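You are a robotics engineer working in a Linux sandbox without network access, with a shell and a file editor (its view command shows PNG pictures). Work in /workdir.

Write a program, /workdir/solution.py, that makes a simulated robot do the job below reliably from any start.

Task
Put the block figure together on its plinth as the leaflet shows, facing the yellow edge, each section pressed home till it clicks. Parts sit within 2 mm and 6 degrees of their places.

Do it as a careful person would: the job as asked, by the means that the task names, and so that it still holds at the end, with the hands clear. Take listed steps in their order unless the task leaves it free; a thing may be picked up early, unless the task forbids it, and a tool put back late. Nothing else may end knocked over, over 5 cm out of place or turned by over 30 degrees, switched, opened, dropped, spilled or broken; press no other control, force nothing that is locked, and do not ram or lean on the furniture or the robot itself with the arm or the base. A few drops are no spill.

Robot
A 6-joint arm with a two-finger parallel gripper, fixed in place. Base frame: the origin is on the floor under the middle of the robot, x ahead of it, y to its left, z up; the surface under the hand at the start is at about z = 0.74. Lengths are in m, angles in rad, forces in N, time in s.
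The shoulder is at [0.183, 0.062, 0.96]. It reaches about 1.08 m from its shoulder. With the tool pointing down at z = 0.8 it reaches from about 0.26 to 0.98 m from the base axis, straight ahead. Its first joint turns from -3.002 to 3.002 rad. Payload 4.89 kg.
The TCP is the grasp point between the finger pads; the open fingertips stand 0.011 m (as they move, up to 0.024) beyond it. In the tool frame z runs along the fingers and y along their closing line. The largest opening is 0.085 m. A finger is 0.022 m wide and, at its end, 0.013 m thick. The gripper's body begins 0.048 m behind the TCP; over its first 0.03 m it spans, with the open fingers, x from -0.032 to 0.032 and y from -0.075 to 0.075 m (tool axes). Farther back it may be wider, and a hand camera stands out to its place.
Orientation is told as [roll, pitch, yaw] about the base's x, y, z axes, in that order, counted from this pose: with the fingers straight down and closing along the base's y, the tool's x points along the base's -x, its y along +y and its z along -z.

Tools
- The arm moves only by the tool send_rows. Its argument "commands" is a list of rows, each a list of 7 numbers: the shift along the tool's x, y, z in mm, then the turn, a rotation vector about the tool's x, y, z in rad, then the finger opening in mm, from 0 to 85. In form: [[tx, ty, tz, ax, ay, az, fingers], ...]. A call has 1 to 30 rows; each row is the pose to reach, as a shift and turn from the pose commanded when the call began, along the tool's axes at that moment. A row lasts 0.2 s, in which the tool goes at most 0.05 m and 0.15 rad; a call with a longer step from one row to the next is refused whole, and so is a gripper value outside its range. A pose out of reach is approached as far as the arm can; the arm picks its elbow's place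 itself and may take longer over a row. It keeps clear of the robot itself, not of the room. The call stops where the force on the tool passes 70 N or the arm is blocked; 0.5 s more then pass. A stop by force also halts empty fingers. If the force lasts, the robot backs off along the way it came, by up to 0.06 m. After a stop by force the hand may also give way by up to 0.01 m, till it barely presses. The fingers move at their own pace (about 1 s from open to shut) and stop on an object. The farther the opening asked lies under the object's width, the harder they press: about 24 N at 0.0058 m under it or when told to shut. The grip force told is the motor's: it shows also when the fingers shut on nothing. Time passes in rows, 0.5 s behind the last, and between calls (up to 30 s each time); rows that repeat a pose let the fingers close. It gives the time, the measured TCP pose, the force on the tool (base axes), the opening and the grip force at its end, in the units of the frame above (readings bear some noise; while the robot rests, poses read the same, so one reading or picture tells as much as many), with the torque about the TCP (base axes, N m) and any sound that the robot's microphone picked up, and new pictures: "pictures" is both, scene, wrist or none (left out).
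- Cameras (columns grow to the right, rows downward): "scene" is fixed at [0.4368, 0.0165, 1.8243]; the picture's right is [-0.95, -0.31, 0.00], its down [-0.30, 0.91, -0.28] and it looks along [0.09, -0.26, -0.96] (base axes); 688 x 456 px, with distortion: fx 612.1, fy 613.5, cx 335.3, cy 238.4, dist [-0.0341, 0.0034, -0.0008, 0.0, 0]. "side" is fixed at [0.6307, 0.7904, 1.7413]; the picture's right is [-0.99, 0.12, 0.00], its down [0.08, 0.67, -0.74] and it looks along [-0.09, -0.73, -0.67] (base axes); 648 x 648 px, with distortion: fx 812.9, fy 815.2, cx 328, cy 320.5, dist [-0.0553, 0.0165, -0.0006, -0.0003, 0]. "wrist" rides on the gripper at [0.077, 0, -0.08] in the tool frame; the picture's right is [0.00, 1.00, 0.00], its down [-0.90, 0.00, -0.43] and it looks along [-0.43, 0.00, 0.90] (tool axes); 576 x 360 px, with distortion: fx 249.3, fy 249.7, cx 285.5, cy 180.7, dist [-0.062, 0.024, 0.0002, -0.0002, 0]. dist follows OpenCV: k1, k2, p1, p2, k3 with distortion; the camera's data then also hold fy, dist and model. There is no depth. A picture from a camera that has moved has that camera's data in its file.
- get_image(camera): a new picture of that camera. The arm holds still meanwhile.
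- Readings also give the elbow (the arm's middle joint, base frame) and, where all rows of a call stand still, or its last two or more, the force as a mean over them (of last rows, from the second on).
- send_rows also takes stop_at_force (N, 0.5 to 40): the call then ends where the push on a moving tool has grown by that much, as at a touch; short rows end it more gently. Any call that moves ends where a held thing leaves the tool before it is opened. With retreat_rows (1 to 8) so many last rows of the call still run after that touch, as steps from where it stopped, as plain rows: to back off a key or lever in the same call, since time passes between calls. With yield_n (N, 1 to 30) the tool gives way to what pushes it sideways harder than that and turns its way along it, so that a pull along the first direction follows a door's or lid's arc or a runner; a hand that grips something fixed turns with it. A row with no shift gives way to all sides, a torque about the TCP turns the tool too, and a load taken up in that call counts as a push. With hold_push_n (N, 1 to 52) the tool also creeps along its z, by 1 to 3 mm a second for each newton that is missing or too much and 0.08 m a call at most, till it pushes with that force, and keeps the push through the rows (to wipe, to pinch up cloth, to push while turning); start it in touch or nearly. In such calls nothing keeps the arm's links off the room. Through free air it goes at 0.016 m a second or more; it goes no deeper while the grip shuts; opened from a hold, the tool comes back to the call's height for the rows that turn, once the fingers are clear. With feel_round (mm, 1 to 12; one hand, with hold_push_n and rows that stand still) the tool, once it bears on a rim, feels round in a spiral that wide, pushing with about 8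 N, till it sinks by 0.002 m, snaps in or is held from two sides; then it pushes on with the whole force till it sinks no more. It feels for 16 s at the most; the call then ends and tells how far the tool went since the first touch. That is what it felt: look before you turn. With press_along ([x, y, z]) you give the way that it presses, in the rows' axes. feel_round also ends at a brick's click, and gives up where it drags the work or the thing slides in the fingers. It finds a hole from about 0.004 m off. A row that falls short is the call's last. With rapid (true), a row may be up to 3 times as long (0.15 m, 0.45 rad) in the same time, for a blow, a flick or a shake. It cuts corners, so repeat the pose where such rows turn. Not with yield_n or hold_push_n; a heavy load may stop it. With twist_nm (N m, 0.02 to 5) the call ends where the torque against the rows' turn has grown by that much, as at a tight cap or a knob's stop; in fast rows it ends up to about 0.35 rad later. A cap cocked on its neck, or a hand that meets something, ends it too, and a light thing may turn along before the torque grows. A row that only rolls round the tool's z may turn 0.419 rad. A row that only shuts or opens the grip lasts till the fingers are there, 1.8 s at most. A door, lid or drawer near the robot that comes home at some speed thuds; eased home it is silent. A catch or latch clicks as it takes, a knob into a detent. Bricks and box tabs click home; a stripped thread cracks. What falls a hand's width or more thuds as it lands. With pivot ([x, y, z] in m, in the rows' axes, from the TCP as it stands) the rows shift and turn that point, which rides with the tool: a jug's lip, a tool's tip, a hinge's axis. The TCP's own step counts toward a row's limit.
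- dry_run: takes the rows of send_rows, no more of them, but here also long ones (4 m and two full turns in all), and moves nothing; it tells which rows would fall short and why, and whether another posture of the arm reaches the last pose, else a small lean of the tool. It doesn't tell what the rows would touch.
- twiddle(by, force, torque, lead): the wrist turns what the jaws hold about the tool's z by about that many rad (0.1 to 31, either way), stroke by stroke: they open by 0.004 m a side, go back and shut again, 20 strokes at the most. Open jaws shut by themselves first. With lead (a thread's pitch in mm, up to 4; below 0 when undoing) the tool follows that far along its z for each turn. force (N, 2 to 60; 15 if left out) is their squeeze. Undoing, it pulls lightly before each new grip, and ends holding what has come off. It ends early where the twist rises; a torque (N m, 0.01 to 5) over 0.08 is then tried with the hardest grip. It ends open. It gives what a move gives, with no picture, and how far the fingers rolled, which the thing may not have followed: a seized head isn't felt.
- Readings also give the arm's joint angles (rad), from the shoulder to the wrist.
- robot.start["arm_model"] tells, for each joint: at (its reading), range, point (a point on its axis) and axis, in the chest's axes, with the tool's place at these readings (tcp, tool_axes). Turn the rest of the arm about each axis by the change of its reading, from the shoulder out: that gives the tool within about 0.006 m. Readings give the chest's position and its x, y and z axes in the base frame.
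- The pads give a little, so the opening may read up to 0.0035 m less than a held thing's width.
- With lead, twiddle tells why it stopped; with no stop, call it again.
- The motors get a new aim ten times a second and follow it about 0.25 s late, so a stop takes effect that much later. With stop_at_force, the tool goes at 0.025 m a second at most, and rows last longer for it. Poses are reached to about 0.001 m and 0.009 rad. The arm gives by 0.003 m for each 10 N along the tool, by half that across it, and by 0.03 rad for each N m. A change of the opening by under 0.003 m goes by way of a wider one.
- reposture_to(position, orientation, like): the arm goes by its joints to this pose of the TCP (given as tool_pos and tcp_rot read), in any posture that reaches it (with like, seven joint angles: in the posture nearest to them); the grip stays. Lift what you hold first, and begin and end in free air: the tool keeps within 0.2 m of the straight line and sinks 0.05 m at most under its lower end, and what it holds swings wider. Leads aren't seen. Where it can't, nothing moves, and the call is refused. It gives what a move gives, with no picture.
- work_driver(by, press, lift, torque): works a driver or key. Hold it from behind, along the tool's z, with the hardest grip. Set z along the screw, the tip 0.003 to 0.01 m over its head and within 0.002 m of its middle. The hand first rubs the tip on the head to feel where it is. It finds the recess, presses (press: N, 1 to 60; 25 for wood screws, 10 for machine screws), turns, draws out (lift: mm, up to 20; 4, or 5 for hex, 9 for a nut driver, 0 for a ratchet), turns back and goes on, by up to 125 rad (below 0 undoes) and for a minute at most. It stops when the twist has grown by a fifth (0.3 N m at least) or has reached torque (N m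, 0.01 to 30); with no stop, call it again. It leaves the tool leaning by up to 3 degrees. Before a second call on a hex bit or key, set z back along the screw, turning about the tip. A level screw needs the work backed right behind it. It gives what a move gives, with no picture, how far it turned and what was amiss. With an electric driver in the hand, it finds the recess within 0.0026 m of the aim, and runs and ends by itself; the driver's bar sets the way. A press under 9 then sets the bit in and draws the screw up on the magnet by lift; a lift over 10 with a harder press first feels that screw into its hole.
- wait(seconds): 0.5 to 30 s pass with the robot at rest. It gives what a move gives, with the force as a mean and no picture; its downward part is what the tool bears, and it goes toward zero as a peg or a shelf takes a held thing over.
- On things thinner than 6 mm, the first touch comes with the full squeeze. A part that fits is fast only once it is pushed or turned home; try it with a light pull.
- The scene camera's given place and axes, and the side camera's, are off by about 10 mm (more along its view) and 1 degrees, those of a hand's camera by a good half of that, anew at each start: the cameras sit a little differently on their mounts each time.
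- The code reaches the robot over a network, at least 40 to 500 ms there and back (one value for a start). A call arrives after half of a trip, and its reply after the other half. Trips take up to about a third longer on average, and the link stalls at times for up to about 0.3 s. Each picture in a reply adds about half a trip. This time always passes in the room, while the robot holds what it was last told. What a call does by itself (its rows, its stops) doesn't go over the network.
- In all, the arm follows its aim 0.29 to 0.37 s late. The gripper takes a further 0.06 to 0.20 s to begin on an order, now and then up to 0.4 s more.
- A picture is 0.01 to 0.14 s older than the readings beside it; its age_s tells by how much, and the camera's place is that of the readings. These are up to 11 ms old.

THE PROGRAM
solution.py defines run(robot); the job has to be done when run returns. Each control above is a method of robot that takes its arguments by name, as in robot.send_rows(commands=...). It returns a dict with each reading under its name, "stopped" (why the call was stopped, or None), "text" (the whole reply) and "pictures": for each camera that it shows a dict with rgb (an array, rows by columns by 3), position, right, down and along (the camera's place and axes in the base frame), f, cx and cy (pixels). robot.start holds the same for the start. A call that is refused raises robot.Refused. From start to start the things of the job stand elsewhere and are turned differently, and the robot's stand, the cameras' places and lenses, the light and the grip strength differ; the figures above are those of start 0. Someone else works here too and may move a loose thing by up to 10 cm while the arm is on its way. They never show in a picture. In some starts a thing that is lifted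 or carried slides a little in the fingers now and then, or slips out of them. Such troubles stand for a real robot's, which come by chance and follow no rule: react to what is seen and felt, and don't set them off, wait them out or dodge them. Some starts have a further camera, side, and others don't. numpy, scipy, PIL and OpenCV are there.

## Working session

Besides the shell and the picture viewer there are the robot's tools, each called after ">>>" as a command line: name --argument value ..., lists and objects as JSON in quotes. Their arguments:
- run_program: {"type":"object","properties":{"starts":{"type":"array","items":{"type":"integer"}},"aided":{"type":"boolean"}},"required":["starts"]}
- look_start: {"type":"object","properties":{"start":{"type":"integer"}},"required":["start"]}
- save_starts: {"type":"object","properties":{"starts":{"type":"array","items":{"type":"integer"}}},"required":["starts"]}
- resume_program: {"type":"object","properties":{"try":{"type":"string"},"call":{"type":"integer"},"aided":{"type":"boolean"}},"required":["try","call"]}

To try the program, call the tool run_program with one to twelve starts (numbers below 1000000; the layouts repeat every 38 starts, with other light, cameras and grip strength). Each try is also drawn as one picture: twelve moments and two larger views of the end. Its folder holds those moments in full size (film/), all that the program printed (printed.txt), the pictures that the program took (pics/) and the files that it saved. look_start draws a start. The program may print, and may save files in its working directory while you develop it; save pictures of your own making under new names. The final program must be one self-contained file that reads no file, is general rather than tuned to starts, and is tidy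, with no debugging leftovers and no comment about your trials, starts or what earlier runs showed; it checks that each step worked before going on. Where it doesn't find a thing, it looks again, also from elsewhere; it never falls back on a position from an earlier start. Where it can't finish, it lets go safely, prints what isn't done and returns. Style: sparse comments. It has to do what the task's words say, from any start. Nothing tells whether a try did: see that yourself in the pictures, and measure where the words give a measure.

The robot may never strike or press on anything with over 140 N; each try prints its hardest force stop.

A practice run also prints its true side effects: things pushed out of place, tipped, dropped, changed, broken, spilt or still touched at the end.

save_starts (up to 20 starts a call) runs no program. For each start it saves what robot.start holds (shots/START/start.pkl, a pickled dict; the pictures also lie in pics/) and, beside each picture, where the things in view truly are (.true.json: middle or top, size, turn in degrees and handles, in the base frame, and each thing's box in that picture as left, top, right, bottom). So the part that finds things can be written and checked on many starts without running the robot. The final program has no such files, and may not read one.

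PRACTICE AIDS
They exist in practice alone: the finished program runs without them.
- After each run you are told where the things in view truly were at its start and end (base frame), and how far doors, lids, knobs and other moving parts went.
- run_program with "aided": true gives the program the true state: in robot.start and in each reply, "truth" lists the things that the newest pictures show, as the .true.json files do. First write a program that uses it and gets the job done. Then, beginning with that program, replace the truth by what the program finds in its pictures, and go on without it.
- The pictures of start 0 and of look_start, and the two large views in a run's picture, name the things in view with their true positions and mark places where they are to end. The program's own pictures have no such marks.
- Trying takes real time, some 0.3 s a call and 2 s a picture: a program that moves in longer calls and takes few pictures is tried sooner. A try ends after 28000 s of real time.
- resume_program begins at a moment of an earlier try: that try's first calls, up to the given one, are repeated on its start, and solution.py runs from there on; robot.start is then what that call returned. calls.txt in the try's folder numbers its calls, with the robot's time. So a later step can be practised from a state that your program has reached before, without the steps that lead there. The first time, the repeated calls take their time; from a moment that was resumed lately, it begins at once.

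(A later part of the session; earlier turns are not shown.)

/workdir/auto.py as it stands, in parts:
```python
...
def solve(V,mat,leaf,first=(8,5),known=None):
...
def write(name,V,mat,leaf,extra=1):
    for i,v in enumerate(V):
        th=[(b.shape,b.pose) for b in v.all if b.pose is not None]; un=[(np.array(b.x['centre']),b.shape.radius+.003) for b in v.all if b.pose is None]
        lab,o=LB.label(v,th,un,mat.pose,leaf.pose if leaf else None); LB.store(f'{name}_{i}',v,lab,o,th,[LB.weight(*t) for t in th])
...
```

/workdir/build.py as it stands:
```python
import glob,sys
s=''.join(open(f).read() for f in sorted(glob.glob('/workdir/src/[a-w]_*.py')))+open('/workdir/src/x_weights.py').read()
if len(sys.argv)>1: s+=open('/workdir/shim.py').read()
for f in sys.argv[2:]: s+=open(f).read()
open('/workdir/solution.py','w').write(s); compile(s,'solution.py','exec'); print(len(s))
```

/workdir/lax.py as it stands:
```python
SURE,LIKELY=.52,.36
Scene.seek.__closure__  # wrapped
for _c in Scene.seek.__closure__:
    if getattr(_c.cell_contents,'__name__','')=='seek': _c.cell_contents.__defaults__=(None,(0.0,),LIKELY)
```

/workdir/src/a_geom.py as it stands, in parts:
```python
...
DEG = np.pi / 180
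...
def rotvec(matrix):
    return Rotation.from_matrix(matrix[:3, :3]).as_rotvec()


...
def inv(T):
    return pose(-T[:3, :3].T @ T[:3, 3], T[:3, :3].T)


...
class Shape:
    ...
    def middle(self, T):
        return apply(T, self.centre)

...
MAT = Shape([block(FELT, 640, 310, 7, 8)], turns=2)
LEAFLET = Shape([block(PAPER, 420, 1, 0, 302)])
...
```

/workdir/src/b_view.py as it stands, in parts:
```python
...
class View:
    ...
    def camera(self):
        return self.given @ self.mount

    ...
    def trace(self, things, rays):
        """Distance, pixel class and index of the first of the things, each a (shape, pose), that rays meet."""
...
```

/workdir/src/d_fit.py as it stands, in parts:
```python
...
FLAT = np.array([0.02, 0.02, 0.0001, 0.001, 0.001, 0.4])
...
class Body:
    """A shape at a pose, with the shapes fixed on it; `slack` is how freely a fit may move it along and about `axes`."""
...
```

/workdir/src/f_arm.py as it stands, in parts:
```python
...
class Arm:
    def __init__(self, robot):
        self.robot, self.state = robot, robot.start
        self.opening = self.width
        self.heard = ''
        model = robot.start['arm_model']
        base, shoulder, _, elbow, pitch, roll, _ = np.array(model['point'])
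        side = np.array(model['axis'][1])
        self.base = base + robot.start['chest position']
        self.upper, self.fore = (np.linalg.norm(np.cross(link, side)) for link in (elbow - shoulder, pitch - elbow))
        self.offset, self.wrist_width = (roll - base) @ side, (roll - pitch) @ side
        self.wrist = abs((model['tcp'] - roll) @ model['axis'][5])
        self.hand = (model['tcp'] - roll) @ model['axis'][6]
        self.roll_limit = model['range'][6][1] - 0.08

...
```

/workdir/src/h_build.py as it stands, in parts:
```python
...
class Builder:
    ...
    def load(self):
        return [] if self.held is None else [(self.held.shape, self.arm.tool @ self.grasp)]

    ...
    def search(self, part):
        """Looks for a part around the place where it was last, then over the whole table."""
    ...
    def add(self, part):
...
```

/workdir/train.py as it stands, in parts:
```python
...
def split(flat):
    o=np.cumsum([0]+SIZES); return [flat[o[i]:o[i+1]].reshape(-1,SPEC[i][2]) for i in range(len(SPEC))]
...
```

>>> run_program --starts '[1,2,7,9]' --aided true

```text
start 1: the program ran to its end; ended at 1 s after 1 calls; force stops 0; side effects: none; picture: runs/010_start1/film.png
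truly, at the start (base frame, m): figure plinth middle [0.663, -0.317, 0.765], turned -125.0 degrees; white-booted leg middle [0.862, -0.097, 0.771], turned 150.0 degrees; red-booted leg middle [0.384, -0.532, 0.768], turned 60.0 degrees; hip section middle [0.524, -0.624, 0.762], turned 61.0 degrees; belly section middle [0.808, -0.271, 0.762], turned -17.0 degrees; chest section middle [0.733, -0.401, 0.765], turned -135.0 degrees; neck section middle [0.595, -0.492, 0.762], turned -7.0 degrees; snout section middle [0.646, -0.633, 0.762], turned 38.0 degrees; brow section middle [1.022, -0.255, 0.765], turned -17.0 degrees; little crown middle [0.776, -0.057, 0.757], turned 97.0 degrees; figure ear middle [0.882, -0.364, 0.76], turned 155.0 degrees; figure ear middle [0.487, -0.5, 0.76], turned -71.0 degrees; white-sleeved arm middle [0.448, -0.421, 0.774], turned -100.0 degrees; red-sleeved arm middle [0.74, -0.141, 0.774], turned -18.0 degrees; white figure hand middle [0.957, -0.193, 0.763], turned -68.0 degrees; red figure hand middle [0.555, -0.397, 0.763], turned -148.0 degrees
truly, at the end (base frame, m): figure plinth middle [0.663, -0.317, 0.765], turned -125.0 degrees; white-booted leg middle [0.862, -0.097, 0.771], turned 150.0 degrees; red-booted leg middle [0.384, -0.532, 0.768], turned 60.0 degrees; hip section middle [0.524, -0.624, 0.762], turned 61.0 degrees; belly section middle [0.808, -0.271, 0.762], turned -17.0 degrees; chest section middle [0.733, -0.401, 0.765], turned -135.0 degrees; neck section middle [0.595, -0.492, 0.762], turned -7.0 degrees; snout section middle [0.646, -0.633, 0.762], turned 38.0 degrees; brow section middle [1.022, -0.255, 0.765], turned -17.0 degrees; little crown middle [0.776, -0.057, 0.757], turned 97.0 degrees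; figure ear middle [0.882, -0.364, 0.76], turned 155.0 degrees; figure ear middle [0.487, -0.5, 0.76], turned -71.0 degrees; white-sleeved arm middle [0.448, -0.421, 0.774], turned -100.0 degrees; red-sleeved arm middle [0.74, -0.141, 0.774], turned -18.0 degrees; white figure hand middle [0.957, -0.193, 0.763], turned -68.0 degrees; red figure hand middle [0.555, -0.397, 0.763], turned -148.0 degrees
Stopped: 85.2 is not a number from 0 to 85
Not fitted: white-booted leg, red-booted leg, hip section, belly section, chest section, neck section, snout section, brow section, left ear, right ear, little crown, white-sleeved arm, red-sleeved arm, white hand, red hand
t 0.0 cpu 0 pics 0

start 2: the program ran to its end; ended at 0 s after 1 calls; force stops 0; side effects: none; picture: runs/010_start2/film.png
truly, at the start (base frame, m): figure plinth middle [0.681, -0.224, 0.765], turned -121.0 degrees; white-booted leg middle [0.846, -0.206, 0.771], turned 62.0 degrees; red-booted leg middle [0.578, -0.58, 0.769], turned 8.0 degrees; hip section middle [0.701, -0.609, 0.76], turned 150.0 degrees; belly section middle [0.916, -0.113, 0.762], turned 151.0 degrees; chest section middle [0.827, -0.361, 0.765], turned -141.0 degrees; neck section middle [0.788, -0.509, 0.76], turned 61.0 degrees; snout section middle [0.711, -0.478, 0.762], turned -136.0 degrees; brow section middle [0.943, -0.241, 0.765], turned -122.0 degrees; little crown middle [0.833, -0.068, 0.76], turned 69.0 degrees; figure ear middle [0.822, -0.149, 0.76], turned -90.0 degrees; figure ear middle [0.423, -0.439, 0.752], turned -45.0 degrees; white-sleeved arm middle [0.681, -0.414, 0.774], turned 109.0 degrees; red-sleeved arm middle [0.754, -0.101, 0.774], turned 54.0 degrees; white figure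 hand middle [0.894, -0.388, 0.763], turned 21.0 degrees; red figure hand middle [0.58, -0.354, 0.763], turned 41.0 degrees
truly, at the end (base frame, m): figure plinth middle [0.681, -0.224, 0.765], turned -121.0 degrees; white-booted leg middle [0.846, -0.206, 0.771], turned 62.0 degrees; red-booted leg middle [0.578, -0.58, 0.769], turned 8.0 degrees; hip section middle [0.701, -0.609, 0.76], turned 150.0 degrees; belly section middle [0.916, -0.113, 0.762], turned 151.0 degrees; chest section middle [0.827, -0.361, 0.765], turned -141.0 degrees; neck section middle [0.788, -0.509, 0.76], turned 61.0 degrees; snout section middle [0.711, -0.478, 0.762], turned -136.0 degrees; brow section middle [0.943, -0.241, 0.765], turned -122.0 degrees; little crown middle [0.833, -0.068, 0.76], turned 69.0 degrees; figure ear middle [0.822, -0.149, 0.76], turned -90.0 degrees; figure ear middle [0.423, -0.439, 0.752], turned -45.0 degrees; white-sleeved arm middle [0.681, -0.414, 0.774], turned 109.0 degrees; red-sleeved arm middle [0.754, -0.101, 0.774], turned 54.0 degrees; white figure hand middle [0.894, -0.388, 0.763], turned 21.0 degrees; red figure hand middle [0.58, -0.354, 0.763], turned 41.0 degrees
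Stopped: 85.1 is not a number from 0 to 85
Not fitted: white-booted leg, red-booted leg, hip section, belly section, chest section, neck section, snout section, brow section, left ear, right ear, little crown, white-sleeved arm, red-sleeved arm, white hand, red hand
t 0.0 cpu 0 pics 0

start 7: the program ran to its end; ended at 0 s after 1 calls; force stops 0; side effects: none; picture: runs/010_start7/film.png
truly, at the start (base frame, m): figure plinth middle [0.682, -0.216, 0.765], turned -135.0 degrees; white-booted leg middle [0.798, 0.039, 0.768], turned 85.0 degrees; red-booted leg middle [0.709, -0.44, 0.771], turned -115.0 degrees; hip section middle [0.544, -0.439, 0.762], turned -135.0 degrees; belly section middle [0.961, 0.082, 0.754], turned -51.0 degrees; chest section middle [0.765, -0.287, 0.765], turned 40.0 degrees; neck section middle [0.653, -0.538, 0.762], turned -17.0 degrees; snout section middle [0.902, -0.306, 0.762], turned -129.0 degrees; brow section middle [0.973, -0.18, 0.765], turned -35.0 degrees; little crown middle [0.774, -0.425, 0.76], turned 149.0 degrees; figure ear middle [0.885, 0.022, 0.76], turned -168.0 degrees; figure ear middle [0.494, -0.257, 0.752], turned 158.0 degrees; white-sleeved arm middle [0.463, -0.342, 0.774], turned 58.0 degrees; red-sleeved arm middle [0.877, -0.092, 0.774], turned -154.0 degrees; white figure hand middle [1.052, -0.028, 0.755], turned -168.0 degrees; red figure hand middle [0.59, -0.315, 0.763], turned 5.0 degrees
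truly, at the end (base frame, m): figure plinth middle [0.682, -0.216, 0.765], turned -135.0 degrees; white-booted leg middle [0.798, 0.039, 0.768], turned 85.0 degrees; red-booted leg middle [0.709, -0.44, 0.771], turned -115.0 degrees; hip section middle [0.544, -0.439, 0.762], turned -135.0 degrees; belly section middle [0.961, 0.082, 0.754], turned -51.0 degrees; chest section middle [0.765, -0.287, 0.765], turned 40.0 degrees; neck section middle [0.653, -0.538, 0.762], turned -17.0 degrees; snout section middle [0.902, -0.306, 0.762], turned -129.0 degrees; brow section middle [0.973, -0.18, 0.765], turned -35.0 degrees; little crown middle [0.774, -0.425, 0.76], turned 149.0 degrees; figure ear middle [0.885, 0.022, 0.76], turned -168.0 degrees; figure ear middle [0.494, -0.257, 0.752], turned 158.0 degrees; white-sleeved arm middle [0.463, -0.342, 0.774], turned 58.0 degrees; red-sleeved arm middle [0.877, -0.092, 0.774], turned -154.0 degrees; white figure hand middle [1.052, -0.028, 0.755], turned -168.0 degrees; red figure hand middle [0.59, -0.315, 0.763], turned 5.0 degrees
Stopped: 85.4 is not a number from 0 to 85
Not fitted: white-booted leg, red-booted leg, hip section, belly section, chest section, neck section, snout section, brow section, left ear, right ear, little crown, white-sleeved arm, red-sleeved arm, white hand, red hand
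t 0.0 cpu 0 pics 0

start 9: the program ran to its end; ended at 1 s after 1 calls; force stops 0; side effects: none; picture: runs/010_start9/film.png
truly, at the start (base frame, m): figure plinth middle [0.575, -0.32, 0.765], turned 59.0 degrees; white-booted leg middle [0.72, -0.092, 0.763], turned -58.0 degrees; red-booted leg middle [0.451, -0.51, 0.771], turned -86.0 degrees; hip section middle [0.548, -0.52, 0.762], turned 52.0 degrees; belly section middle [0.834, -0.219, 0.762], turned -138.0 degrees; chest section middle [0.677, -0.505, 0.765], turned -46.0 degrees; neck section middle [0.366, -0.498, 0.762], turned 3.0 degrees; snout section middle [0.434, -0.628, 0.762], turned -31.0 degrees; brow section middle [0.887, -0.316, 0.765], turned -20.0 degrees; little crown middle [0.797, -0.395, 0.76], turned -141.0 degrees; figure ear middle [0.709, -0.291, 0.76], turned -104.0 degrees; figure ear middle [0.596, -0.714, 0.755], turned -121.0 degrees; white-sleeved arm middle [0.497, -0.462, 0.774], turned 52.0 degrees; red-sleeved arm middle [0.956, -0.19, 0.766], turned -84.0 degrees; white figure hand middle [0.735, -0.361, 0.763], turned 36.0 degrees; red figure hand middle [0.455, -0.377, 0.76], turned -14.0 degrees
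truly, at the end (base frame, m): figure plinth middle [0.575, -0.32, 0.765], turned 59.0 degrees; white-booted leg middle [0.72, -0.092, 0.763], turned -58.0 degrees; red-booted leg middle [0.451, -0.51, 0.771], turned -86.0 degrees; hip section middle [0.548, -0.52, 0.762], turned 52.0 degrees; belly section middle [0.834, -0.219, 0.762], turned -138.0 degrees; chest section middle [0.677, -0.505, 0.765], turned -46.0 degrees; neck section middle [0.366, -0.498, 0.762], turned 3.0 degrees; snout section middle [0.434, -0.628, 0.762], turned -31.0 degrees; brow section middle [0.887, -0.316, 0.765], turned -20.0 degrees; little crown middle [0.797, -0.395, 0.76], turned -141.0 degrees; figure ear middle [0.709, -0.291, 0.76], turned -104.0 degrees; figure ear middle [0.596, -0.714, 0.755], turned -121.0 degrees; white-sleeved arm middle [0.497, -0.462, 0.774], turned 52.0 degrees; red-sleeved arm middle [0.956, -0.19, 0.766], turned -84.0 degrees; white figure hand middle [0.735, -0.361, 0.763], turned 36.0 degrees; red figure hand middle [0.455, -0.377, 0.76], turned -14.0 degrees
Stopped: 85.2 is not a number from 0 to 85
Not fitted: white-booted leg, red-booted leg, hip section, belly section, chest section, neck section, snout section, brow section, left ear, right ear, little crown, white-sleeved arm, red-sleeved arm, white hand, red hand
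t 0.0 cpu 0 pics 0
```

```bash
cd /workdir && sed -i 's/        self.opening = self.width/        self.opening = 0.085/' src/f_arm.py && rm -rf runs/010_* && python3 build.py dev lax.py
```

```text
137141
```

>>> run_program --starts '[1,2,7,9]' --aided true

```text
start 1: the program ran to its end; ended at 950 s after 414 calls; force stops 0; side effects: none; picture: runs/011_start1/film.png
truly, at the start (base frame, m): figure plinth middle [0.663, -0.317, 0.765], turned -125.0 degrees; white-booted leg middle [0.862, -0.097, 0.771], turned 150.0 degrees; red-booted leg middle [0.384, -0.532, 0.768], turned 60.0 degrees; hip section middle [0.524, -0.624, 0.762], turned 61.0 degrees; belly section middle [0.808, -0.271, 0.762], turned -17.0 degrees; chest section middle [0.733, -0.401, 0.765], turned -135.0 degrees; neck section middle [0.595, -0.492, 0.762], turned -7.0 degrees; snout section middle [0.646, -0.633, 0.762], turned 38.0 degrees; brow section middle [1.022, -0.255, 0.765], turned -17.0 degrees; little crown middle [0.776, -0.057, 0.757], turned 97.0 degrees; figure ear middle [0.882, -0.364, 0.76], turned 155.0 degrees; figure ear middle [0.487, -0.5, 0.76], turned -71.0 degrees; white-sleeved arm middle [0.448, -0.421, 0.774], turned -100.0 degrees; red-sleeved arm middle [0.74, -0.141, 0.774], turned -18.0 degrees; white figure hand middle [0.957, -0.193, 0.763], turned -68.0 degrees; red figure hand middle [0.555, -0.397, 0.763], turned -148.0 degrees
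truly, at the end (base frame, m): figure plinth middle [0.663, -0.316, 0.765], turned -124.0 degrees; white-booted leg middle [0.67, -0.292, 0.795], turned -124.0 degrees; red-booted leg middle [0.643, -0.332, 0.795], turned -124.0 degrees; hip section middle [0.663, -0.316, 0.822], turned -124.0 degrees; belly section middle [0.663, -0.316, 0.84], turned 56.0 degrees; chest section middle [0.663, -0.316, 0.861], turned -124.0 degrees; neck section middle [0.663, -0.316, 0.882], turned 56.0 degrees; snout section middle [0.66, -0.314, 0.9], turned -123.0 degrees; brow section middle [0.663, -0.316, 0.921], turned -123.0 degrees; little crown middle [0.663, -0.316, 0.941], turned -33.0 degrees; figure ear middle [0.683, -0.286, 0.941], turned -33.0 degrees; figure ear middle [0.643, -0.346, 0.941], turned 147.0 degrees; white-sleeved arm middle [0.701, -0.26, 0.894], turned -124.0 degrees; red-sleeved arm middle [0.626, -0.373, 0.894], turned -124.0 degrees; white figure hand middle [0.703, -0.256, 0.926], turned -124.0 degrees; red figure hand middle [0.623, -0.376, 0.925], turned 57.0 degrees
neck section: the hand was stopped on its way
little crown: the little crown has moved
The figure is complete.
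t 949.5 cpu 139 pics 93

start 2: the program ran to its end; ended at 1256 s after 607 calls; force stops 0; side effects: none; picture: runs/011_start2/film.png
truly, at the start (base frame, m): figure plinth middle [0.681, -0.224, 0.765], turned -121.0 degrees; white-booted leg middle [0.846, -0.206, 0.771], turned 62.0 degrees; red-booted leg middle [0.578, -0.58, 0.769], turned 8.0 degrees; hip section middle [0.701, -0.609, 0.76], turned 150.0 degrees; belly section middle [0.916, -0.113, 0.762], turned 151.0 degrees; chest section middle [0.827, -0.361, 0.765], turned -141.0 degrees; neck section middle [0.788, -0.509, 0.76], turned 61.0 degrees; snout section middle [0.711, -0.478, 0.762], turned -136.0 degrees; brow section middle [0.943, -0.241, 0.765], turned -122.0 degrees; little crown middle [0.833, -0.068, 0.76], turned 69.0 degrees; figure ear middle [0.822, -0.149, 0.76], turned -90.0 degrees; figure ear middle [0.423, -0.439, 0.752], turned -45.0 degrees; white-sleeved arm middle [0.681, -0.414, 0.774], turned 109.0 degrees; red-sleeved arm middle [0.754, -0.101, 0.774], turned 54.0 degrees; white figure hand middle [0.894, -0.388, 0.763], turned 21.0 degrees; red figure hand middle [0.58, -0.354, 0.763], turned 41.0 degrees
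truly, at the end (base frame, m): figure plinth middle [0.679, -0.223, 0.765], turned -120.0 degrees; white-booted leg middle [0.684, -0.198, 0.795], turned -119.0 degrees; red-booted leg middle [0.66, -0.24, 0.795], turned -120.0 degrees; hip section middle [0.679, -0.223, 0.822], turned -120.0 degrees; belly section middle [0.679, -0.223, 0.84], turned 60.0 degrees; chest section middle [0.679, -0.223, 0.861], turned -119.0 degrees; neck section middle [0.679, -0.223, 0.882], turned 61.0 degrees; snout section middle [0.675, -0.221, 0.9], turned -119.0 degrees; brow section middle [0.679, -0.223, 0.921], turned -119.0 degrees; little crown middle [0.679, -0.223, 0.941], turned -119.0 degrees; figure ear middle [0.696, -0.192, 0.941], turned -120.0 degrees; figure ear middle [0.662, -0.255, 0.941], turned -29.0 degrees; white-sleeved arm middle [0.712, -0.164, 0.894], turned -119.0 degrees; red-sleeved arm middle [0.646, -0.282, 0.894], turned -120.0 degrees; white figure hand middle [0.901, -0.335, 0.764], turned -54.0 degrees; red figure hand middle [0.491, -0.407, 0.763], turned -60.0 degrees
red-booted leg: the red-booted leg has moved
white-sleeved arm: the figure was not found
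white hand: the hand was stopped on its way
white hand: there is no clear way to the part
Stopped: the white hand could not be fitted
Not fitted: white hand, red hand
t 1256.5 cpu 219 pics 159

start 7: the program ran to its end; ended at 1085 s after 513 calls; force stops 0; side effects: none; picture: runs/011_start7/film.png
truly, at the start (base frame, m): figure plinth middle [0.682, -0.216, 0.765], turned -135.0 degrees; white-booted leg middle [0.798, 0.039, 0.768], turned 85.0 degrees; red-booted leg middle [0.709, -0.44, 0.771], turned -115.0 degrees; hip section middle [0.544, -0.439, 0.762], turned -135.0 degrees; belly section middle [0.961, 0.082, 0.754], turned -51.0 degrees; chest section middle [0.765, -0.287, 0.765], turned 40.0 degrees; neck section middle [0.653, -0.538, 0.762], turned -17.0 degrees; snout section middle [0.902, -0.306, 0.762], turned -129.0 degrees; brow section middle [0.973, -0.18, 0.765], turned -35.0 degrees; little crown middle [0.774, -0.425, 0.76], turned 149.0 degrees; figure ear middle [0.885, 0.022, 0.76], turned -168.0 degrees; figure ear middle [0.494, -0.257, 0.752], turned 158.0 degrees; white-sleeved arm middle [0.463, -0.342, 0.774], turned 58.0 degrees; red-sleeved arm middle [0.877, -0.092, 0.774], turned -154.0 degrees; white figure hand middle [1.052, -0.028, 0.755], turned -168.0 degrees; red figure hand middle [0.59, -0.315, 0.763], turned 5.0 degrees
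truly, at the end (base frame, m): figure plinth middle [0.682, -0.216, 0.765], turned -135.0 degrees; white-booted leg middle [0.693, -0.193, 0.795], turned -135.0 degrees; red-booted leg middle [0.659, -0.227, 0.795], turned -135.0 degrees; hip section middle [0.682, -0.216, 0.822], turned -135.0 degrees; belly section middle [0.682, -0.216, 0.84], turned 45.0 degrees; chest section middle [0.682, -0.216, 0.861], turned -135.0 degrees; neck section middle [0.682, -0.216, 0.882], turned 45.0 degrees; snout section middle [0.679, -0.213, 0.9], turned -135.0 degrees; brow section middle [0.682, -0.216, 0.921], turned -135.0 degrees; little crown middle [0.682, -0.216, 0.941], turned -45.0 degrees; figure ear middle [0.707, -0.191, 0.941], turned -135.0 degrees; figure ear middle [0.656, -0.241, 0.941], turned -45.0 degrees; white-sleeved arm middle [0.73, -0.168, 0.894], turned -135.0 degrees; red-sleeved arm middle [0.634, -0.264, 0.894], turned -135.0 degrees; white figure hand middle [0.733, -0.165, 0.926], turned 44.0 degrees; red figure hand middle [0.631, -0.267, 0.925], turned 45.0 degrees
chest section: the figure was not found
chest section: the figure was not found
chest section: the figure was not found
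chest section: the figure was not found
brow section: the hand was stopped on its way
The figure is complete.
t 1084.5 cpu 182 pics 128

start 9: the program ran to its end; ended at 1003 s after 442 calls; force stops 0; side effects: none; picture: runs/011_start9/film.png
truly, at the start (base frame, m): figure plinth middle [0.575, -0.32, 0.765], turned 59.0 degrees; white-booted leg middle [0.72, -0.092, 0.763], turned -58.0 degrees; red-booted leg middle [0.451, -0.51, 0.771], turned -86.0 degrees; hip section middle [0.548, -0.52, 0.762], turned 52.0 degrees; belly section middle [0.834, -0.219, 0.762], turned -138.0 degrees; chest section middle [0.677, -0.505, 0.765], turned -46.0 degrees; neck section middle [0.366, -0.498, 0.762], turned 3.0 degrees; snout section middle [0.434, -0.628, 0.762], turned -31.0 degrees; brow section middle [0.887, -0.316, 0.765], turned -20.0 degrees; little crown middle [0.797, -0.395, 0.76], turned -141.0 degrees; figure ear middle [0.709, -0.291, 0.76], turned -104.0 degrees; figure ear middle [0.596, -0.714, 0.755], turned -121.0 degrees; white-sleeved arm middle [0.497, -0.462, 0.774], turned 52.0 degrees; red-sleeved arm middle [0.956, -0.19, 0.766], turned -84.0 degrees; white figure hand middle [0.735, -0.361, 0.763], turned 36.0 degrees; red figure hand middle [0.455, -0.377, 0.76], turned -14.0 degrees
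truly, at the end (base frame, m): figure plinth middle [0.574, -0.32, 0.765], turned 59.0 degrees; white-booted leg middle [0.569, -0.345, 0.795], turned 60.0 degrees; red-booted leg middle [0.593, -0.304, 0.795], turned 59.0 degrees; hip section middle [0.574, -0.32, 0.822], turned 59.0 degrees; belly section middle [0.574, -0.32, 0.84], turned 59.0 degrees; chest section middle [0.574, -0.32, 0.861], turned 60.0 degrees; neck section middle [0.574, -0.32, 0.882], turned -120.0 degrees; snout section middle [0.578, -0.322, 0.9], turned 60.0 degrees; brow section middle [0.574, -0.32, 0.921], turned 60.0 degrees; little crown middle [0.797, -0.395, 0.76], turned -141.0 degrees; figure ear middle [0.556, -0.351, 0.941], turned -120.0 degrees; figure ear middle [0.596, -0.715, 0.755], turned -121.0 degrees; white-sleeved arm middle [0.506, -0.463, 0.764], turned 32.0 degrees; red-sleeved arm middle [0.956, -0.19, 0.766], turned -84.0 degrees; white figure hand middle [0.735, -0.361, 0.763], turned 36.0 degrees; red figure hand middle [0.455, -0.376, 0.76], turned -14.0 degrees
hip section: the fingers did not get the hip section
hip section: the hip section is not where it was
chest section: the figure was not found
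chest section: the figure was not found
chest section: the figure was not found
chest section: the figure was not found
chest section: the figure was not found
right ear: the right ear has moved
right ear: the right ear has moved
right ear: the right ear has moved
right ear: the right ear has moved
right ear: the right ear has moved
right ear: the right ear has moved
right ear: the right ear has moved
right ear: the right ear has moved
right ear: the right ear has moved
right ear: the right ear has moved
Stopped: the right ear could not be fitted
Not fitted: right ear, little crown, white-sleeved arm, red-sleeved arm, white hand, red hand
t 1002.4 cpu 161 pics 133
```

```bash
cd /workdir && ls runs/011_start1 runs/011_start1/film; sed -n 1,200p runs/011_start1/trace.txt | cut -c1-170 | awk 'NR>50 && NR<135'
```

```text
runs/011_start1:
calls.txt
film
film.png
log.pkl
pics
printed.txt
solution.py
trace.txt

runs/011_start1/film:
00_0s.png
01_36s.png
02_88s.png
03_128s.png
04_164s.png
05_239s.png
06_300s.png
07_415s.png
08_518s.png
09_712s.png
10_835s.png
11_950s.png
      pic 11 settled [ 0.  -0.5 -0.1]
        seek white-booted leg [0.54 0.54] flat err [-0.8 -0.  -0.2] yaw -0.4 tilt 0.0/0
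    > choose_hold white-booted leg t 77.9 cpu 49
      hold [ 0.  0. 36.] [ 0.  0. -1.] cam [1. 0. 0.] w 32 open 46 slant 0 cost 0.45
    pic 12 settled [ 0.   0.  -0.1]
    judge [0.81 0.8 ]
      align [-0.1  0.5 -0.2] 0.007 t 87.3
    rows 13 ['stop_at_force'] t 90.9 None  [0.5, 0.3, 0.0] w 0.0462 
  > install white-booted leg t 94.2 cpu 51
    > gauge t 98.9 cpu 51
      pic 13 settled [0. 0. 0.]
      judge [0.56 0.62]
      grasp [-0.5  0.  37. ] err [ 0.2  0.1 -0.5] yaw 0.4 tilt 0.2/0
    > track_figure  t 100.0 cpu 51
      judge [0.85 0.94]
      True err [-0.8  0.7 -0.1] yaw 0.1 tilt 0.0/0
      align [ 0.8  0.1 -0.2] 0.01 t 105.2
    rows 8 ['stop_at_force'] t 108.0 stopped in row 8: the force on the tool changed by as much as was aske snap [2.2, 0.1, 0.7] w 0.0319 
    > let_go  t 108.0 cpu 51
  > confirm white-booted leg t 111.4 cpu 51
    pic 14 settled [ 0.  -0.1  0. ]
    > track_figure  t 112.5 cpu 52
      judge [0.79 0.92]
      True err [-1.2  0.5 -0. ] yaw 0.5 tilt 0.0/0
> add red-booted leg t 112.5 cpu 52
  > pick red-booted leg t 112.5 cpu 52
    > inspect red-booted leg t 112.5 cpu 52
      pic 15 settled [-0.1  0.   0. ]
        seek red-booted leg [0.6  0.22] free !!err [-4.1 -0.3  4.5] yaw 0.1 tilt 14.6/15
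      pic 16 settled [0.  0.  0.1]
        seek red-booted leg [0.7  0.26] free err [-0.2  0.5 -0.8] yaw 0.2 tilt 14.4/15
    > choose_hold red-booted leg t 121.3 cpu 53
      hold [ 5.  0. 40.] [-0.5   0.   -0.87] cam [ 0.9  0.  -0.5] w 32 open 46 slant 16 cost 0.56
    pic 17 settled [-0.1  0.   0. ]
    judge [0.76 0.86]
      align [-0.6  0.1 -0. ] 0.003 t 130.3
    rows 13 ['stop_at_force'] t 133.9 None  [0.2, 1.0, 0.8] w 0.0464 
  > install red-booted leg t 137.5 cpu 55
    NO WAY [ 0.642 -0.346  0.839]
  > set_down t 137.5 cpu 55
    > gauge t 137.5 cpu 55
      pic 18 settled [ 0.   0.  -0.2]
      judge [0.69 0.72]
      grasp [16.3 -0.1 38. ] err [0.9 1.2 0.7] yaw 0.4 tilt 15.6/15
    > gauge t 142.3 cpu 56
      pic 19 settled [-0.1  0.   0. ]
      judge [0.7  0.72]
      grasp [14.9 -0.2 38.1] err [0.  0.4 0.9] yaw 0.1 tilt 1.7/0
    rows 9 ['stop_at_force'] t 147.8 stopped in row 8: the force on the tool changed by as much as was aske  [-0.1, -0.2, -0.3] w 0.0322 
    > let_go  t 147.8 cpu 56
  > pick red-booted leg t 151.2 cpu 56
    > inspect red-booted leg t 151.2 cpu 56
      pic 20 settled [0. 0. 0.]
        seek red-booted leg [0.67 0.18] flat err [-1.1  0.5 -0.2] yaw -1.4 tilt 0.0/0
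    > choose_hold red-booted leg t 155.3 cpu 57
      hold [ 0.  0. 39.] [ 0.  0. -1.] cam [-1.  0.  0.] w 32 open 46 slant 0 cost 0.5
    pic 21 settled [0.  0.  0.1]
    judge [0.74 0.8 ]
      align [-0.8 -0.1  0.9] 0.005 t 163.5
    rows 13 ['stop_at_force'] t 167.1 None  [0.2, -0.1, -0.1] w 0.046 
  > install red-booted leg t 170.3 cpu 58
    > gauge t 178.6 cpu 58
      pic 22 settled [ 0.  -0.1  0.1]
      judge [0.76 0.64]
      grasp [ 1.2 -0.2 41.6] err [0.8 1.  1.2] yaw -0.2 tilt 1.2/0
    > track_figure  t 179.7 cpu 58
      judge [0.77 0.72]
      True err [-1.   1.3  0. ] yaw 0.5 tilt 0.0/0
      align [-0.1 -1.1 -0.7] 0.006 t 184.9
    rows 8 ['stop_at_force'] t 187.5 stopped in row 8: the force on the tool changed by as much as was aske snap [2.0, 0.3, -1.2] w 0.0321 
    > let_go  t 187.5 cpu 59
  > confirm red-booted leg t 191.0 cpu 59
    pic 23 settled [ 0.   0.  -0.2]
    > track_figure  t 192.1 cpu 59
      judge [0.78 0.77]
      True err [-0.1  1.6  0. ] yaw 0.4 tilt 0.0/0
> add hip section t 192.1 cpu 59
  > pick hip section t 192.1 cpu 59
    > inspect hip section t 192.1 cpu 59
      pic 24 settled [0.1 0.2 0. ]
        seek hip section [0.76 0.13] flat err [-1.   0.2 -0.2] yaw 0.2 tilt 0.0/0
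    > choose_hold hip section t 196.5 cpu 59
      hold [ 0.  0. 25.] [ 0.  0. -1.] cam [1. 0. 0.] w 48 open 62 slant 0 cost 0.77
    pic 25 settled [ 0.  -0.1  0.1]
```

View /workdir/runs/011_start1/film.png

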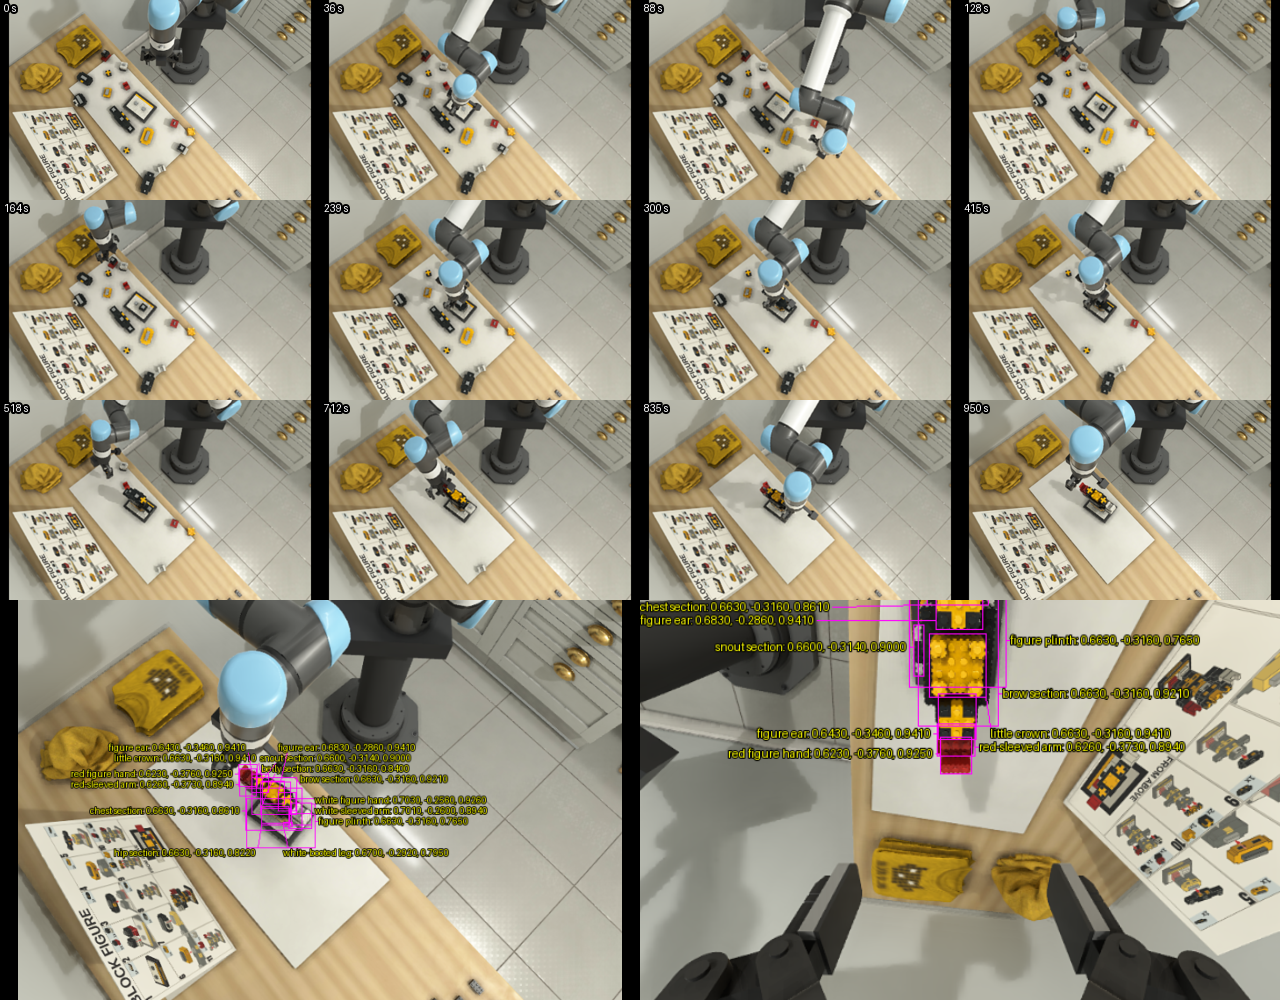

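```bash
cd /workdir && cat > tr.py <<'E'
import sys,re
# tr.py run pattern before after [max]
L=open(sys.argv[1]+'/trace.txt').read().split('\n'); pat,b,a=sys.argv[2],int(sys.argv[3]),int(sys.argv[4]); mx=int(sys.argv[5]) if len(sys.argv)>5 else 99
keep=set(); n=0
for i,l in enumerate(L):
    if re.search(pat,l) and n<mx: n+=1; keep|=set(range(max(i-b,0),min(i+a+1,len(L))))
last=-1; out=''
for i in sorted(keep):
    l=L[i].strip(); l=re.sub(r' settled.*| cpu \d+','',l); l=re.sub(r'stopped in row (\d+): the force on the tool changed[^\[]*?(snap)? \[',r'TOUCH\1 \2 [',l); l=re.sub(r'stopped in row \d+: it sank[^\[]*?(snap)? \[',r'SANK \1 [',l)
    l=l.replace("['hold_push_n', 'press_along', 'feel_round']",'feel').replace("['stop_at_force']",'g').replace(' section',''); l=re.sub(r'\s+',' ',l)
    if i!=last+1: out+=f'\n--{i}: '
    out+=l+' | '; last=i
print(sys.argv[1],out)
E
for s in 1 2 7 9; do python3 tr.py runs/011_start$s "left the tool" 1 9; done; python3 tr.py runs/011_start7 "figure was not found" 16 0 1;  python3 tr.py runs/011_start9 "figure was not found" 16 0 1; python3 tr.py runs/011_start2 "figure was not found" 16 0 1; python3 tr.py runs/011_start9 "did not get" 9 12 1;  python3 tr.py runs/011_start9 "ear has moved" 12 0 1; grep -c "NO WAY" runs/011*/trace.txt
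```

```text
runs/011_start1 
--221: > install neck t 330.7 | rows 25 [] t 333.9 stopped in row 12: the held thing left the tool; the commanded pose is thud [0.9, 1.0, -0.4] w 0.0003 | TROUBLE the hand was stopped on its way | > recover t 333.9 | > search neck t 333.9 | pic 38 | pic 39 | > find_in neck t 340.7 | seek neck [0.7 0.7] free !!err [-0.7 2.1 5.6] yaw 0.9 tilt 2.5/0 | > pick neck t 340.7 | > inspect neck t 340.7 | 
runs/011_start2 
--504: > install white hand t 754.8 | rows 30 [] t 760.1 stopped in row 20: the held thing left the tool; the commanded pose is thud [0.7, 0.1, -0.4] w 0.0 | TROUBLE the hand was stopped on its way | > recover t 760.1 | > search white hand t 760.1 | pic 87 | pic 88 | > find_in white hand t 765.7 | seek white hand [0.35 0.05] flat | pic 89 | pic 90 | 
runs/011_start7 
--423: > install brow t 625.1 | rows 25 [] t 627.6 stopped in row 8: the held thing left the tool; the commanded pose is [0.1, 0.2, -0.5] w 0.0001 | TROUBLE the hand was stopped on its way | > recover t 627.6 | > search brow t 627.6 | pic 80 | pic 81 | > find_in brow t 633.5 | seek brow [0.73 0. ] flat err [-0.9 -0.9 -0.2] yaw -0.5 tilt 0.0/0 | > pick brow t 633.5 | > inspect brow t 633.5 | 
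runs/011_start9 
runs/011_start7 
--172: > install chest t 252.4 | > gauge t 260.7 | pic 31 | judge [0.75 0.66] | grasp [-2. 0.1 27.1] err [-0.7 -0.4 1.1] yaw -0.2 tilt 0.4/0 | > track_figure t 261.7 | judge [0.22 0.06] | pic 32 | seek figure [-0.48 -0.48] flat err [-1.5 -0.7 0.2] yaw -0.1 tilt 0.0/0 | seek figure [0. 0.] flat err [-1.5 -0.7 0.2] yaw -0.1 tilt 0.0/0 | pic 33 | seek figure [-0.48 -0.48] flat err [-1.5 -0.7 0.2] yaw -0.1 tilt 0.0/0 | seek figure [0. 0.] flat err [-1.5 -0.7 0.2] yaw -0.1 tilt 0.0/0 | pic 34 | seek figure [-0.48 -0.48] flat err [-1.5 -0.7 0.2] yaw -0.1 tilt 0.0/0 | seek figure [0. 0.] flat err [-1.5 -0.7 0.2] yaw -0.1 tilt 0.0/0 | TROUBLE the figure was not found | 
runs/011_start9 
--213: > install chest t 317.5 | > gauge t 323.3 | pic 41 | judge [0.73 0.7 ] | grasp [ 2. 0. 28.3] err [-1.2 -1.6 0.4] yaw 0.3 tilt 0.8/0 | > track_figure t 324.5 | judge [-0.4 0.06] | pic 42 | seek figure [-0.48 -0.48] flat err [ 0.4 -0.9 0.2] yaw 0.6 tilt 0.0/0 | seek figure [0. 0.] flat err [ 0.4 -0.9 0.2] yaw 0.6 tilt 0.0/0 | pic 43 | seek figure [-0.49 -0.49] flat err [ 0.4 -0.9 0.2] yaw 0.6 tilt 0.0/0 | seek figure [0. 0.] flat err [ 0.4 -0.9 0.2] yaw 0.6 tilt 0.0/0 | pic 44 | seek figure [-0.49 -0.49] flat err [ 0.4 -0.9 0.2] yaw 0.6 tilt 0.0/0 | seek figure [0. 0.] flat err [ 0.4 -0.9 0.2] yaw 0.6 tilt 0.0/0 | TROUBLE the figure was not found | 
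runs/011_start2 
--392: > gauge t 564.5 | pic 68 | judge [0.22 0.59] | judge [0.23 0.59] | grasp [-6.4 -0. 36.7] err [-0.8 -1. 1.4] yaw -0.5 tilt 0.3/3 | > track_figure t 565.4 | judge [0.32 0.09] | pic 69 | seek figure [0.34 0.34] flat err [-1.9 -0.1 0.4] yaw 0.8 tilt 0.1/0 | seek figure [0. 0.] flat err [-1.9 -0.1 0.4] yaw 0.8 tilt 0.1/0 | pic 70 | seek figure [0.14 0.14] flat err [-1.9 -0.1 0.4] yaw 0.8 tilt 0.1/0 | seek figure [0. 0.] flat err [-1.9 -0.1 0.4] yaw 0.8 tilt 0.1/0 | pic 71 | seek figure [0.25 0.25] flat err [-1.9 -0.1 0.4] yaw 0.8 tilt 0.1/0 | seek figure [0. 0.] flat err [-1.9 -0.1 0.4] yaw 0.8 tilt 0.1/0 | TROUBLE the figure was not found | 
runs/011_start9 
--113: pic 22 | seek hip [0.77 0.13] flat err [-1.2 -0.5 -0.2] yaw 0.2 tilt 0.0/0 | > choose_hold hip t 172.0 | hold [ 0. 0. 25.] [ 0. 0. -1.] cam [1. 0. 0.] w 48 open 62 slant 0 cost 0.77 | pic 23 | judge [0.84 1.01] | align [-0.7 -0.1 -0.5] 0.004 t 181.4 | rows 13 g t 185.0 None [0.2, 0.6, 0.0] w 0.0624 | > let_go t 187.2 | TROUBLE the fingers did not get the hip | > recover t 191.1 | > pick hip t 191.1 | > inspect hip t 191.1 | pic 24 | agreement -0.66 ['hip'] | agreement -0.38 ['white-sleeved arm'] | seek hip [-0.32 -0.32] flat !!err [44.1 44.6 -0.2] yaw -0.1 tilt 0.0/0 | TROUBLE the hip is not where it was | TROUBLE the hip is not where it was | > recover t 195.1 | > search hip t 195.1 | pic 25 | 
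runs/011_start9 
--563: True err [ 0.2 -1.3 0.3] yaw 0.7 tilt 0.1/0 | > add right ear t 839.2 | > pick right ear t 839.2 | > inspect right ear t 839.2 | pic 103 | seek right ear [0.62 0.3 ] free !!err [-2.3 0.1 2.2] yaw 0.4 tilt 21.9/21 | pic 104 | seek right ear [0.69 0.69] free err [-0.8 -0. 0.3] yaw 0.1 tilt 21.4/21 | > choose_hold right ear t 848.8 | hold [ 0. 1. 32.] [ 0. -0.5 -0.87] cam [ 0. 0.9 -0.5] w 24 open 38 slant 9 cost 1.27 | pic 105 | judge [0.77 0.86] | TROUBLE the right ear has moved | 
runs/011_start1/trace.txt:1
runs/011_start2/trace.txt:1
runs/011_start7/trace.txt:4
runs/011_start9/trace.txt:1
```

```bash
cd /workdir && for s in 1 2 7 9; do python3 tr.py runs/011_start$s "NO WAY" 1 0 8; done; grep -n "> add white hand" runs/011_start2/trace.txt; python3 tr.py runs/011_start2 "left the tool" 0 110 | tail -1 | cut -c1-5000
```

```text
runs/011_start1 
--87: > install red-booted leg t 137.5 | NO WAY [ 0.642 -0.346 0.839] | 
runs/011_start2 
--569: hold [ 0. 0. 28.] [ 0. 0. -1.] cam [1. 0. 0.] w 24 open 38 slant 0 cost 0.61 | NO WAY [ 0.546 -0.349 0.831] | 
runs/011_start7 
--651: > install red hand t 996.3 | NO WAY [ 0.615 -0.282 0.967] | 
--674: > install red hand t 1028.2 | NO WAY [ 0.617 -0.28 0.963] | 
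--680: grasp [ 0. 0.2 26.1] err [-0.3 -0.4 0.7] yaw -0.7 tilt 0.4/0 | NO WAY [ 0.476 -0.379 0.804] | NO WAY [ 0.476 -0.379 0.804] | 
runs/011_start9 
--469: > install snout t 701.9 | NO WAY [ 0.576 -0.322 0.936] | 
494:> add white hand t 733.5 cpu 139
--505: rows 30 [] t 760.1 stopped in row 20: the held thing left the tool; the commanded pose is thud [0.7, 0.1, -0.4] w 0.0 | TROUBLE the hand was stopped on its way | > recover t 760.1 | > search white hand t 760.1 | pic 87 | pic 88 | > find_in white hand t 765.7 | seek white hand [0.35 0.05] flat | pic 89 | pic 90 | seek white hand [0.4 0.01] flat !!err [-0.6 -1.3 -1. ] yaw 15.5 tilt 0.0/90 | > pick white hand t 772.6 | > inspect white hand t 772.6 | pic 91 | seek white hand [0.66 0.03] free err [-1.4 -0.6 0.2] yaw -74.0 tilt 87.6/90 | pic 92 | seek white hand [0.54 0.01] flat err [-0.2 -0.2 -0. ] yaw 81.8 tilt 90.0/90 | pic 93 | seek white hand [0.56 0. ] flat err [-0.7 -0.1 0. ] yaw -82.4 tilt 90.0/90 | pic 94 | seek white hand [0.57 0. ] flat err [-1.2 0. 0. ] yaw 57.1 tilt 90.0/90 | > choose_hold white hand t 795.3 | NO HOLD | > make_room white hand t 795.3 | > pick red hand t 795.3 | > inspect red hand t 795.3 | pic 95 | seek red hand [0.64 0.11] flat err [-0.7 1.3 0. ] yaw 0.3 tilt 0.0/0 | > choose_hold red hand t 802.6 | hold [ 0. 0. 28.] [ 0. 0. -1.] cam [-1. 0. 0.] w 24 open 38 slant 0 cost 0.61 | pic 96 | judge [0.74 0.75] | align [-0. -0.6 0.6] 0.007 t 810.5 | rows 13 g t 813.8 None [0.4, -0.9, -1.0] w 0.0384 | > set_down t 816.6 | > gauge t 816.6 | pic 97 | judge [0.58 0.67] | grasp [-0.3 0.1 27.6] err [-0.2 -0.3 -0.8] yaw -0.2 tilt 0.8/0 | > gauge t 820.2 | pic 98 | judge [0.61 0.67] | grasp [-0. 0.3 27.2] err [-0.7 0.3 -0.1] yaw -0.9 tilt 0.6/1 | rows 9 g t 824.8 TOUCH8 [0.5, -0.3, 0.4] w 0.0241 | > let_go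 t 824.8 | > pick white hand t 827.9 | > inspect white hand t 827.9 | pic 99 | seek white hand [0.58 0.02] free !!err [ 4. 7.5 -12.3] yaw -62.7 tilt 78.7/90 | pic 100 | agreement -0.12 ['white hand'] | seek white hand [0.44 0.03] flat err [-0.4 0.3 -0. ] yaw -67.1 tilt 90.0/90 | pic 101 | seek white hand [0.53 0.02] flat err [-1.3 -0. 0. ] yaw 0.7 tilt 90.0/90 | pic 102 | seek white hand [0.57 0.02] flat err [-1.3 0.2 0. ] yaw 45.4 tilt 90.0/90 | > choose_hold white hand t 850.3 | NO HOLD | > make_room white hand t 850.3 | > pick red hand t 850.3 | > inspect red hand t 850.3 | pic 103 | seek red hand [0.64 0.27] flat err [-1.3 0.5 0. ] yaw 0.6 tilt 0.0/0 | > choose_hold red hand t 857.0 | hold [ 0. 0. 28.] [ 0. 0. -1.] cam [1. 0. 0.] w 24 open 38 slant 0 cost 0.61 | NO WAY [ 0.546 -0.349 0.831] | TROUBLE there is no clear way to the part | TROUBLE there is no clear way to the part | > recover t 857.0 | > pick white hand t 857.0 | > inspect white hand t 857.0 | pic 104 | seek white hand [0.55 0.1 ] free !!err [ 2.1 6. -11.2] yaw -59.0 tilt 97.8/90 | pic 105 | seek white hand [0.41 0.01] flat err [-0.7 0.1 -0. ] yaw -67.4 tilt 90.0/90 | pic 106 | seek white hand [0.5 0.02] flat err [-1.7 0.1 0. ] yaw -23.3 tilt 90.0/90 | pic 107 | seek white hand [0.55 0.01] flat err [-1.5 0.2 0. ] yaw 17.4 tilt 90.0/90 | > choose_hold white hand t 882.1 | NO HOLD | > make_room white hand t 882.1 | > pick red hand t 882.1 | > inspect red hand t 882.1 | pic 108 | seek red hand [0.62 0.28] flat err [-1.2 0.5 0. ] yaw 1.3 tilt 0.0/0 | > choose_hold red hand t 888.7 | hold [ 0. 0. 33.] [ 0. 0. -1.] cam [-0. 1. 0.] w 32 open 46 slant 0 cost 0.6 | pic 109 | judge [0.81 0.77] | align [ 0.3 -0.7 -0.3] 0.003 t 895.2 | rows 13 g t 898.6 None [-0.4, -0.3, 0.0] w 0.0465 | > set_down t 901.4 | > gauge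 t 901.4 | pic 110 | judge [0.55 0.71] | grasp [-0.6 -0.1 32.3] err [-0.4 0.4 0.3] yaw 0.2 tilt 1.4/0 | > gauge t 903.9 | pic 111 | judge [0.55 0.72] | grasp [-1.2 -0.2 32.6] err [-0. 0.8 0.8] yaw 0.0 tilt 0.5/1 | rows 10 g t 908.6 TOUCH8 [-0.5, -0.4, 0.3] w 0.0322 | > let_go t 908.6 | > pick white hand t 911.6 | > inspect white hand t 911.6 | pic 112 | seek white hand [0.51 0.03] free !!err [ 0.4 1.5 -3.6] yaw -63.3 tilt 90.6/90 | pic 113 | seek white hand [0.5 0.07] free err [-0.1 0.3 -0.2] yaw -33.5 tilt 86.1/90 | pic 114 | seek white hand [0.52 0.02] flat err [-1.5 -0.4 0. ] yaw -21.1 tilt 90.0/90 | 
```

```bash
cd /workdir && cat > lab2.py <<'E'
# label runs of the real program: lab2.py run...
from auto import *
import auto
for run in sys.argv[1:]:
    t=time.time(); V,M=load(run); name=run.split('/')[1]; f=f'fits/{name}.pkl'; known=None
    c=V[-1].c; M[:]=c['mount']; M1=M.copy(); mat,leaf=c['mat'],c['leaflet']; lay=int(name.split('start')[1])%38
    _,mat,leaf=pickle.load(open(f'fits/scene{lay}.pkl','rb'))
    if os.path.exists(f): M[:],mat,leaf,known=pickle.load(open(f,'rb'))
    seen=set(); W=[]
    for v in V:
        k=(tuple((v.eye*50).round()),tuple((v.camera[:3,0]*5).round()),v.c['done'],v.c['held'],str(v.truth))
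        if k not in seen and v.truth: seen.add(k); W.append(v)
    V=W
    mat=Body(MAT,mat,FLAT*[1,1,1,1,1,1e-4]); leaf=Body(LEAFLET,leaf,FLAT*[.3,.3,1,1,1,.05]); I=solve(V,mat,leaf,first=(8,5) if M1[:3,3].any() else (14,10,6,4),known=known); D=inv(M1)@M
    B=[b for b in I.values() if b.pose is not None and len(b.views)>5 and b.x['tilt']==0]
    off=np.mean([b.middle-b.shape.middle(b.anchor) for b in B],0)
    print(name,len(V),'dM',(D[:3,3]*1000).round(1),(rotvec(D)/DEG).round(2),'off',(off*1000).round(2),[(b.x['name'][:9],b.x['tilt'],len(b.views)) for b in I.values() if b.pose is None],round(time.time()-t),flush=True)
    pickle.dump((M,mat.pose,leaf.pose,{k:b.pose for k,b in I.items()}),open(f,'wb')); write(name,V,mat,leaf)
E
export OPENBLAS_NUM_THREADS=1; python3 -c "
import pickle
L=pickle.load(open('runs/011_start1/log.pkl','rb'))
print([len(c['truth']) for c in L][:60]); print(L[13]['truth'][:3]); print(pickle.load(open('fits/scene1.pkl','rb'))[1][:3,3], L[-1]['mat'][:3,3],pickle.load(open('fits/scene1.pkl','rb'))[2][:3,3], L[-1]['leaflet'][:3,3])"
(python3 lab2.py runs/011_start1 runs/011_start2 > l1.log 2>&1 &) ; python3 build.py dev lax.py scramble.py; du -sh runs ds; df -h . | tail -1
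```

```text
[16, 16, 16, 16, 16, 16, 16, 16, 16, 16, 16, 16, 16, 16, 16, 16, 16, 16, 16, 16, 16, 16, 16, 16, 16, 16, 16, 16, 16, 16, 16, 16, 16, 16, 16, 16, 16, 16, 16, 16, 16, 16, 16, 16, 16, 16, 16, 16, 16, 16, 16, 16, 16, 16, 16, 16, 16, 16, 16, 16]
[{'name': 'figure plinth', 'centre': [0.663, -0.317, 0.765], 'size': [0.14, 0.105, 0.034], 'yaw': -125.0, 'tilt': 0, 'foot_top_z': [0.748, 0.781]}, {'name': 'white-booted leg', 'centre': [0.673, -0.287, 0.82], 'size': [0.032, 0.048, 0.046], 'yaw': -125.0, 'tilt': 0, 'foot_top_z': [0.797, 0.843]}, {'name': 'red-booted leg', 'centre': [0.384, -0.532, 0.768], 'size': [0.032, 0.048, 0.046], 'yaw': 60.0, 'tilt': 15, 'foot_top_z': [0.74, 0.795]}]
[ 0.69721516 -0.37118737  0.74000219] [ 0.69513713 -0.37129337  0.7401061 ] [ 0.83907223 -0.53275043  0.7456    ] [ 0.83656664 -0.53229689  0.74422651]
140060
1.1G	runs
495M	ds
/dev/vda        252G  3.2G   78G   4% /
```

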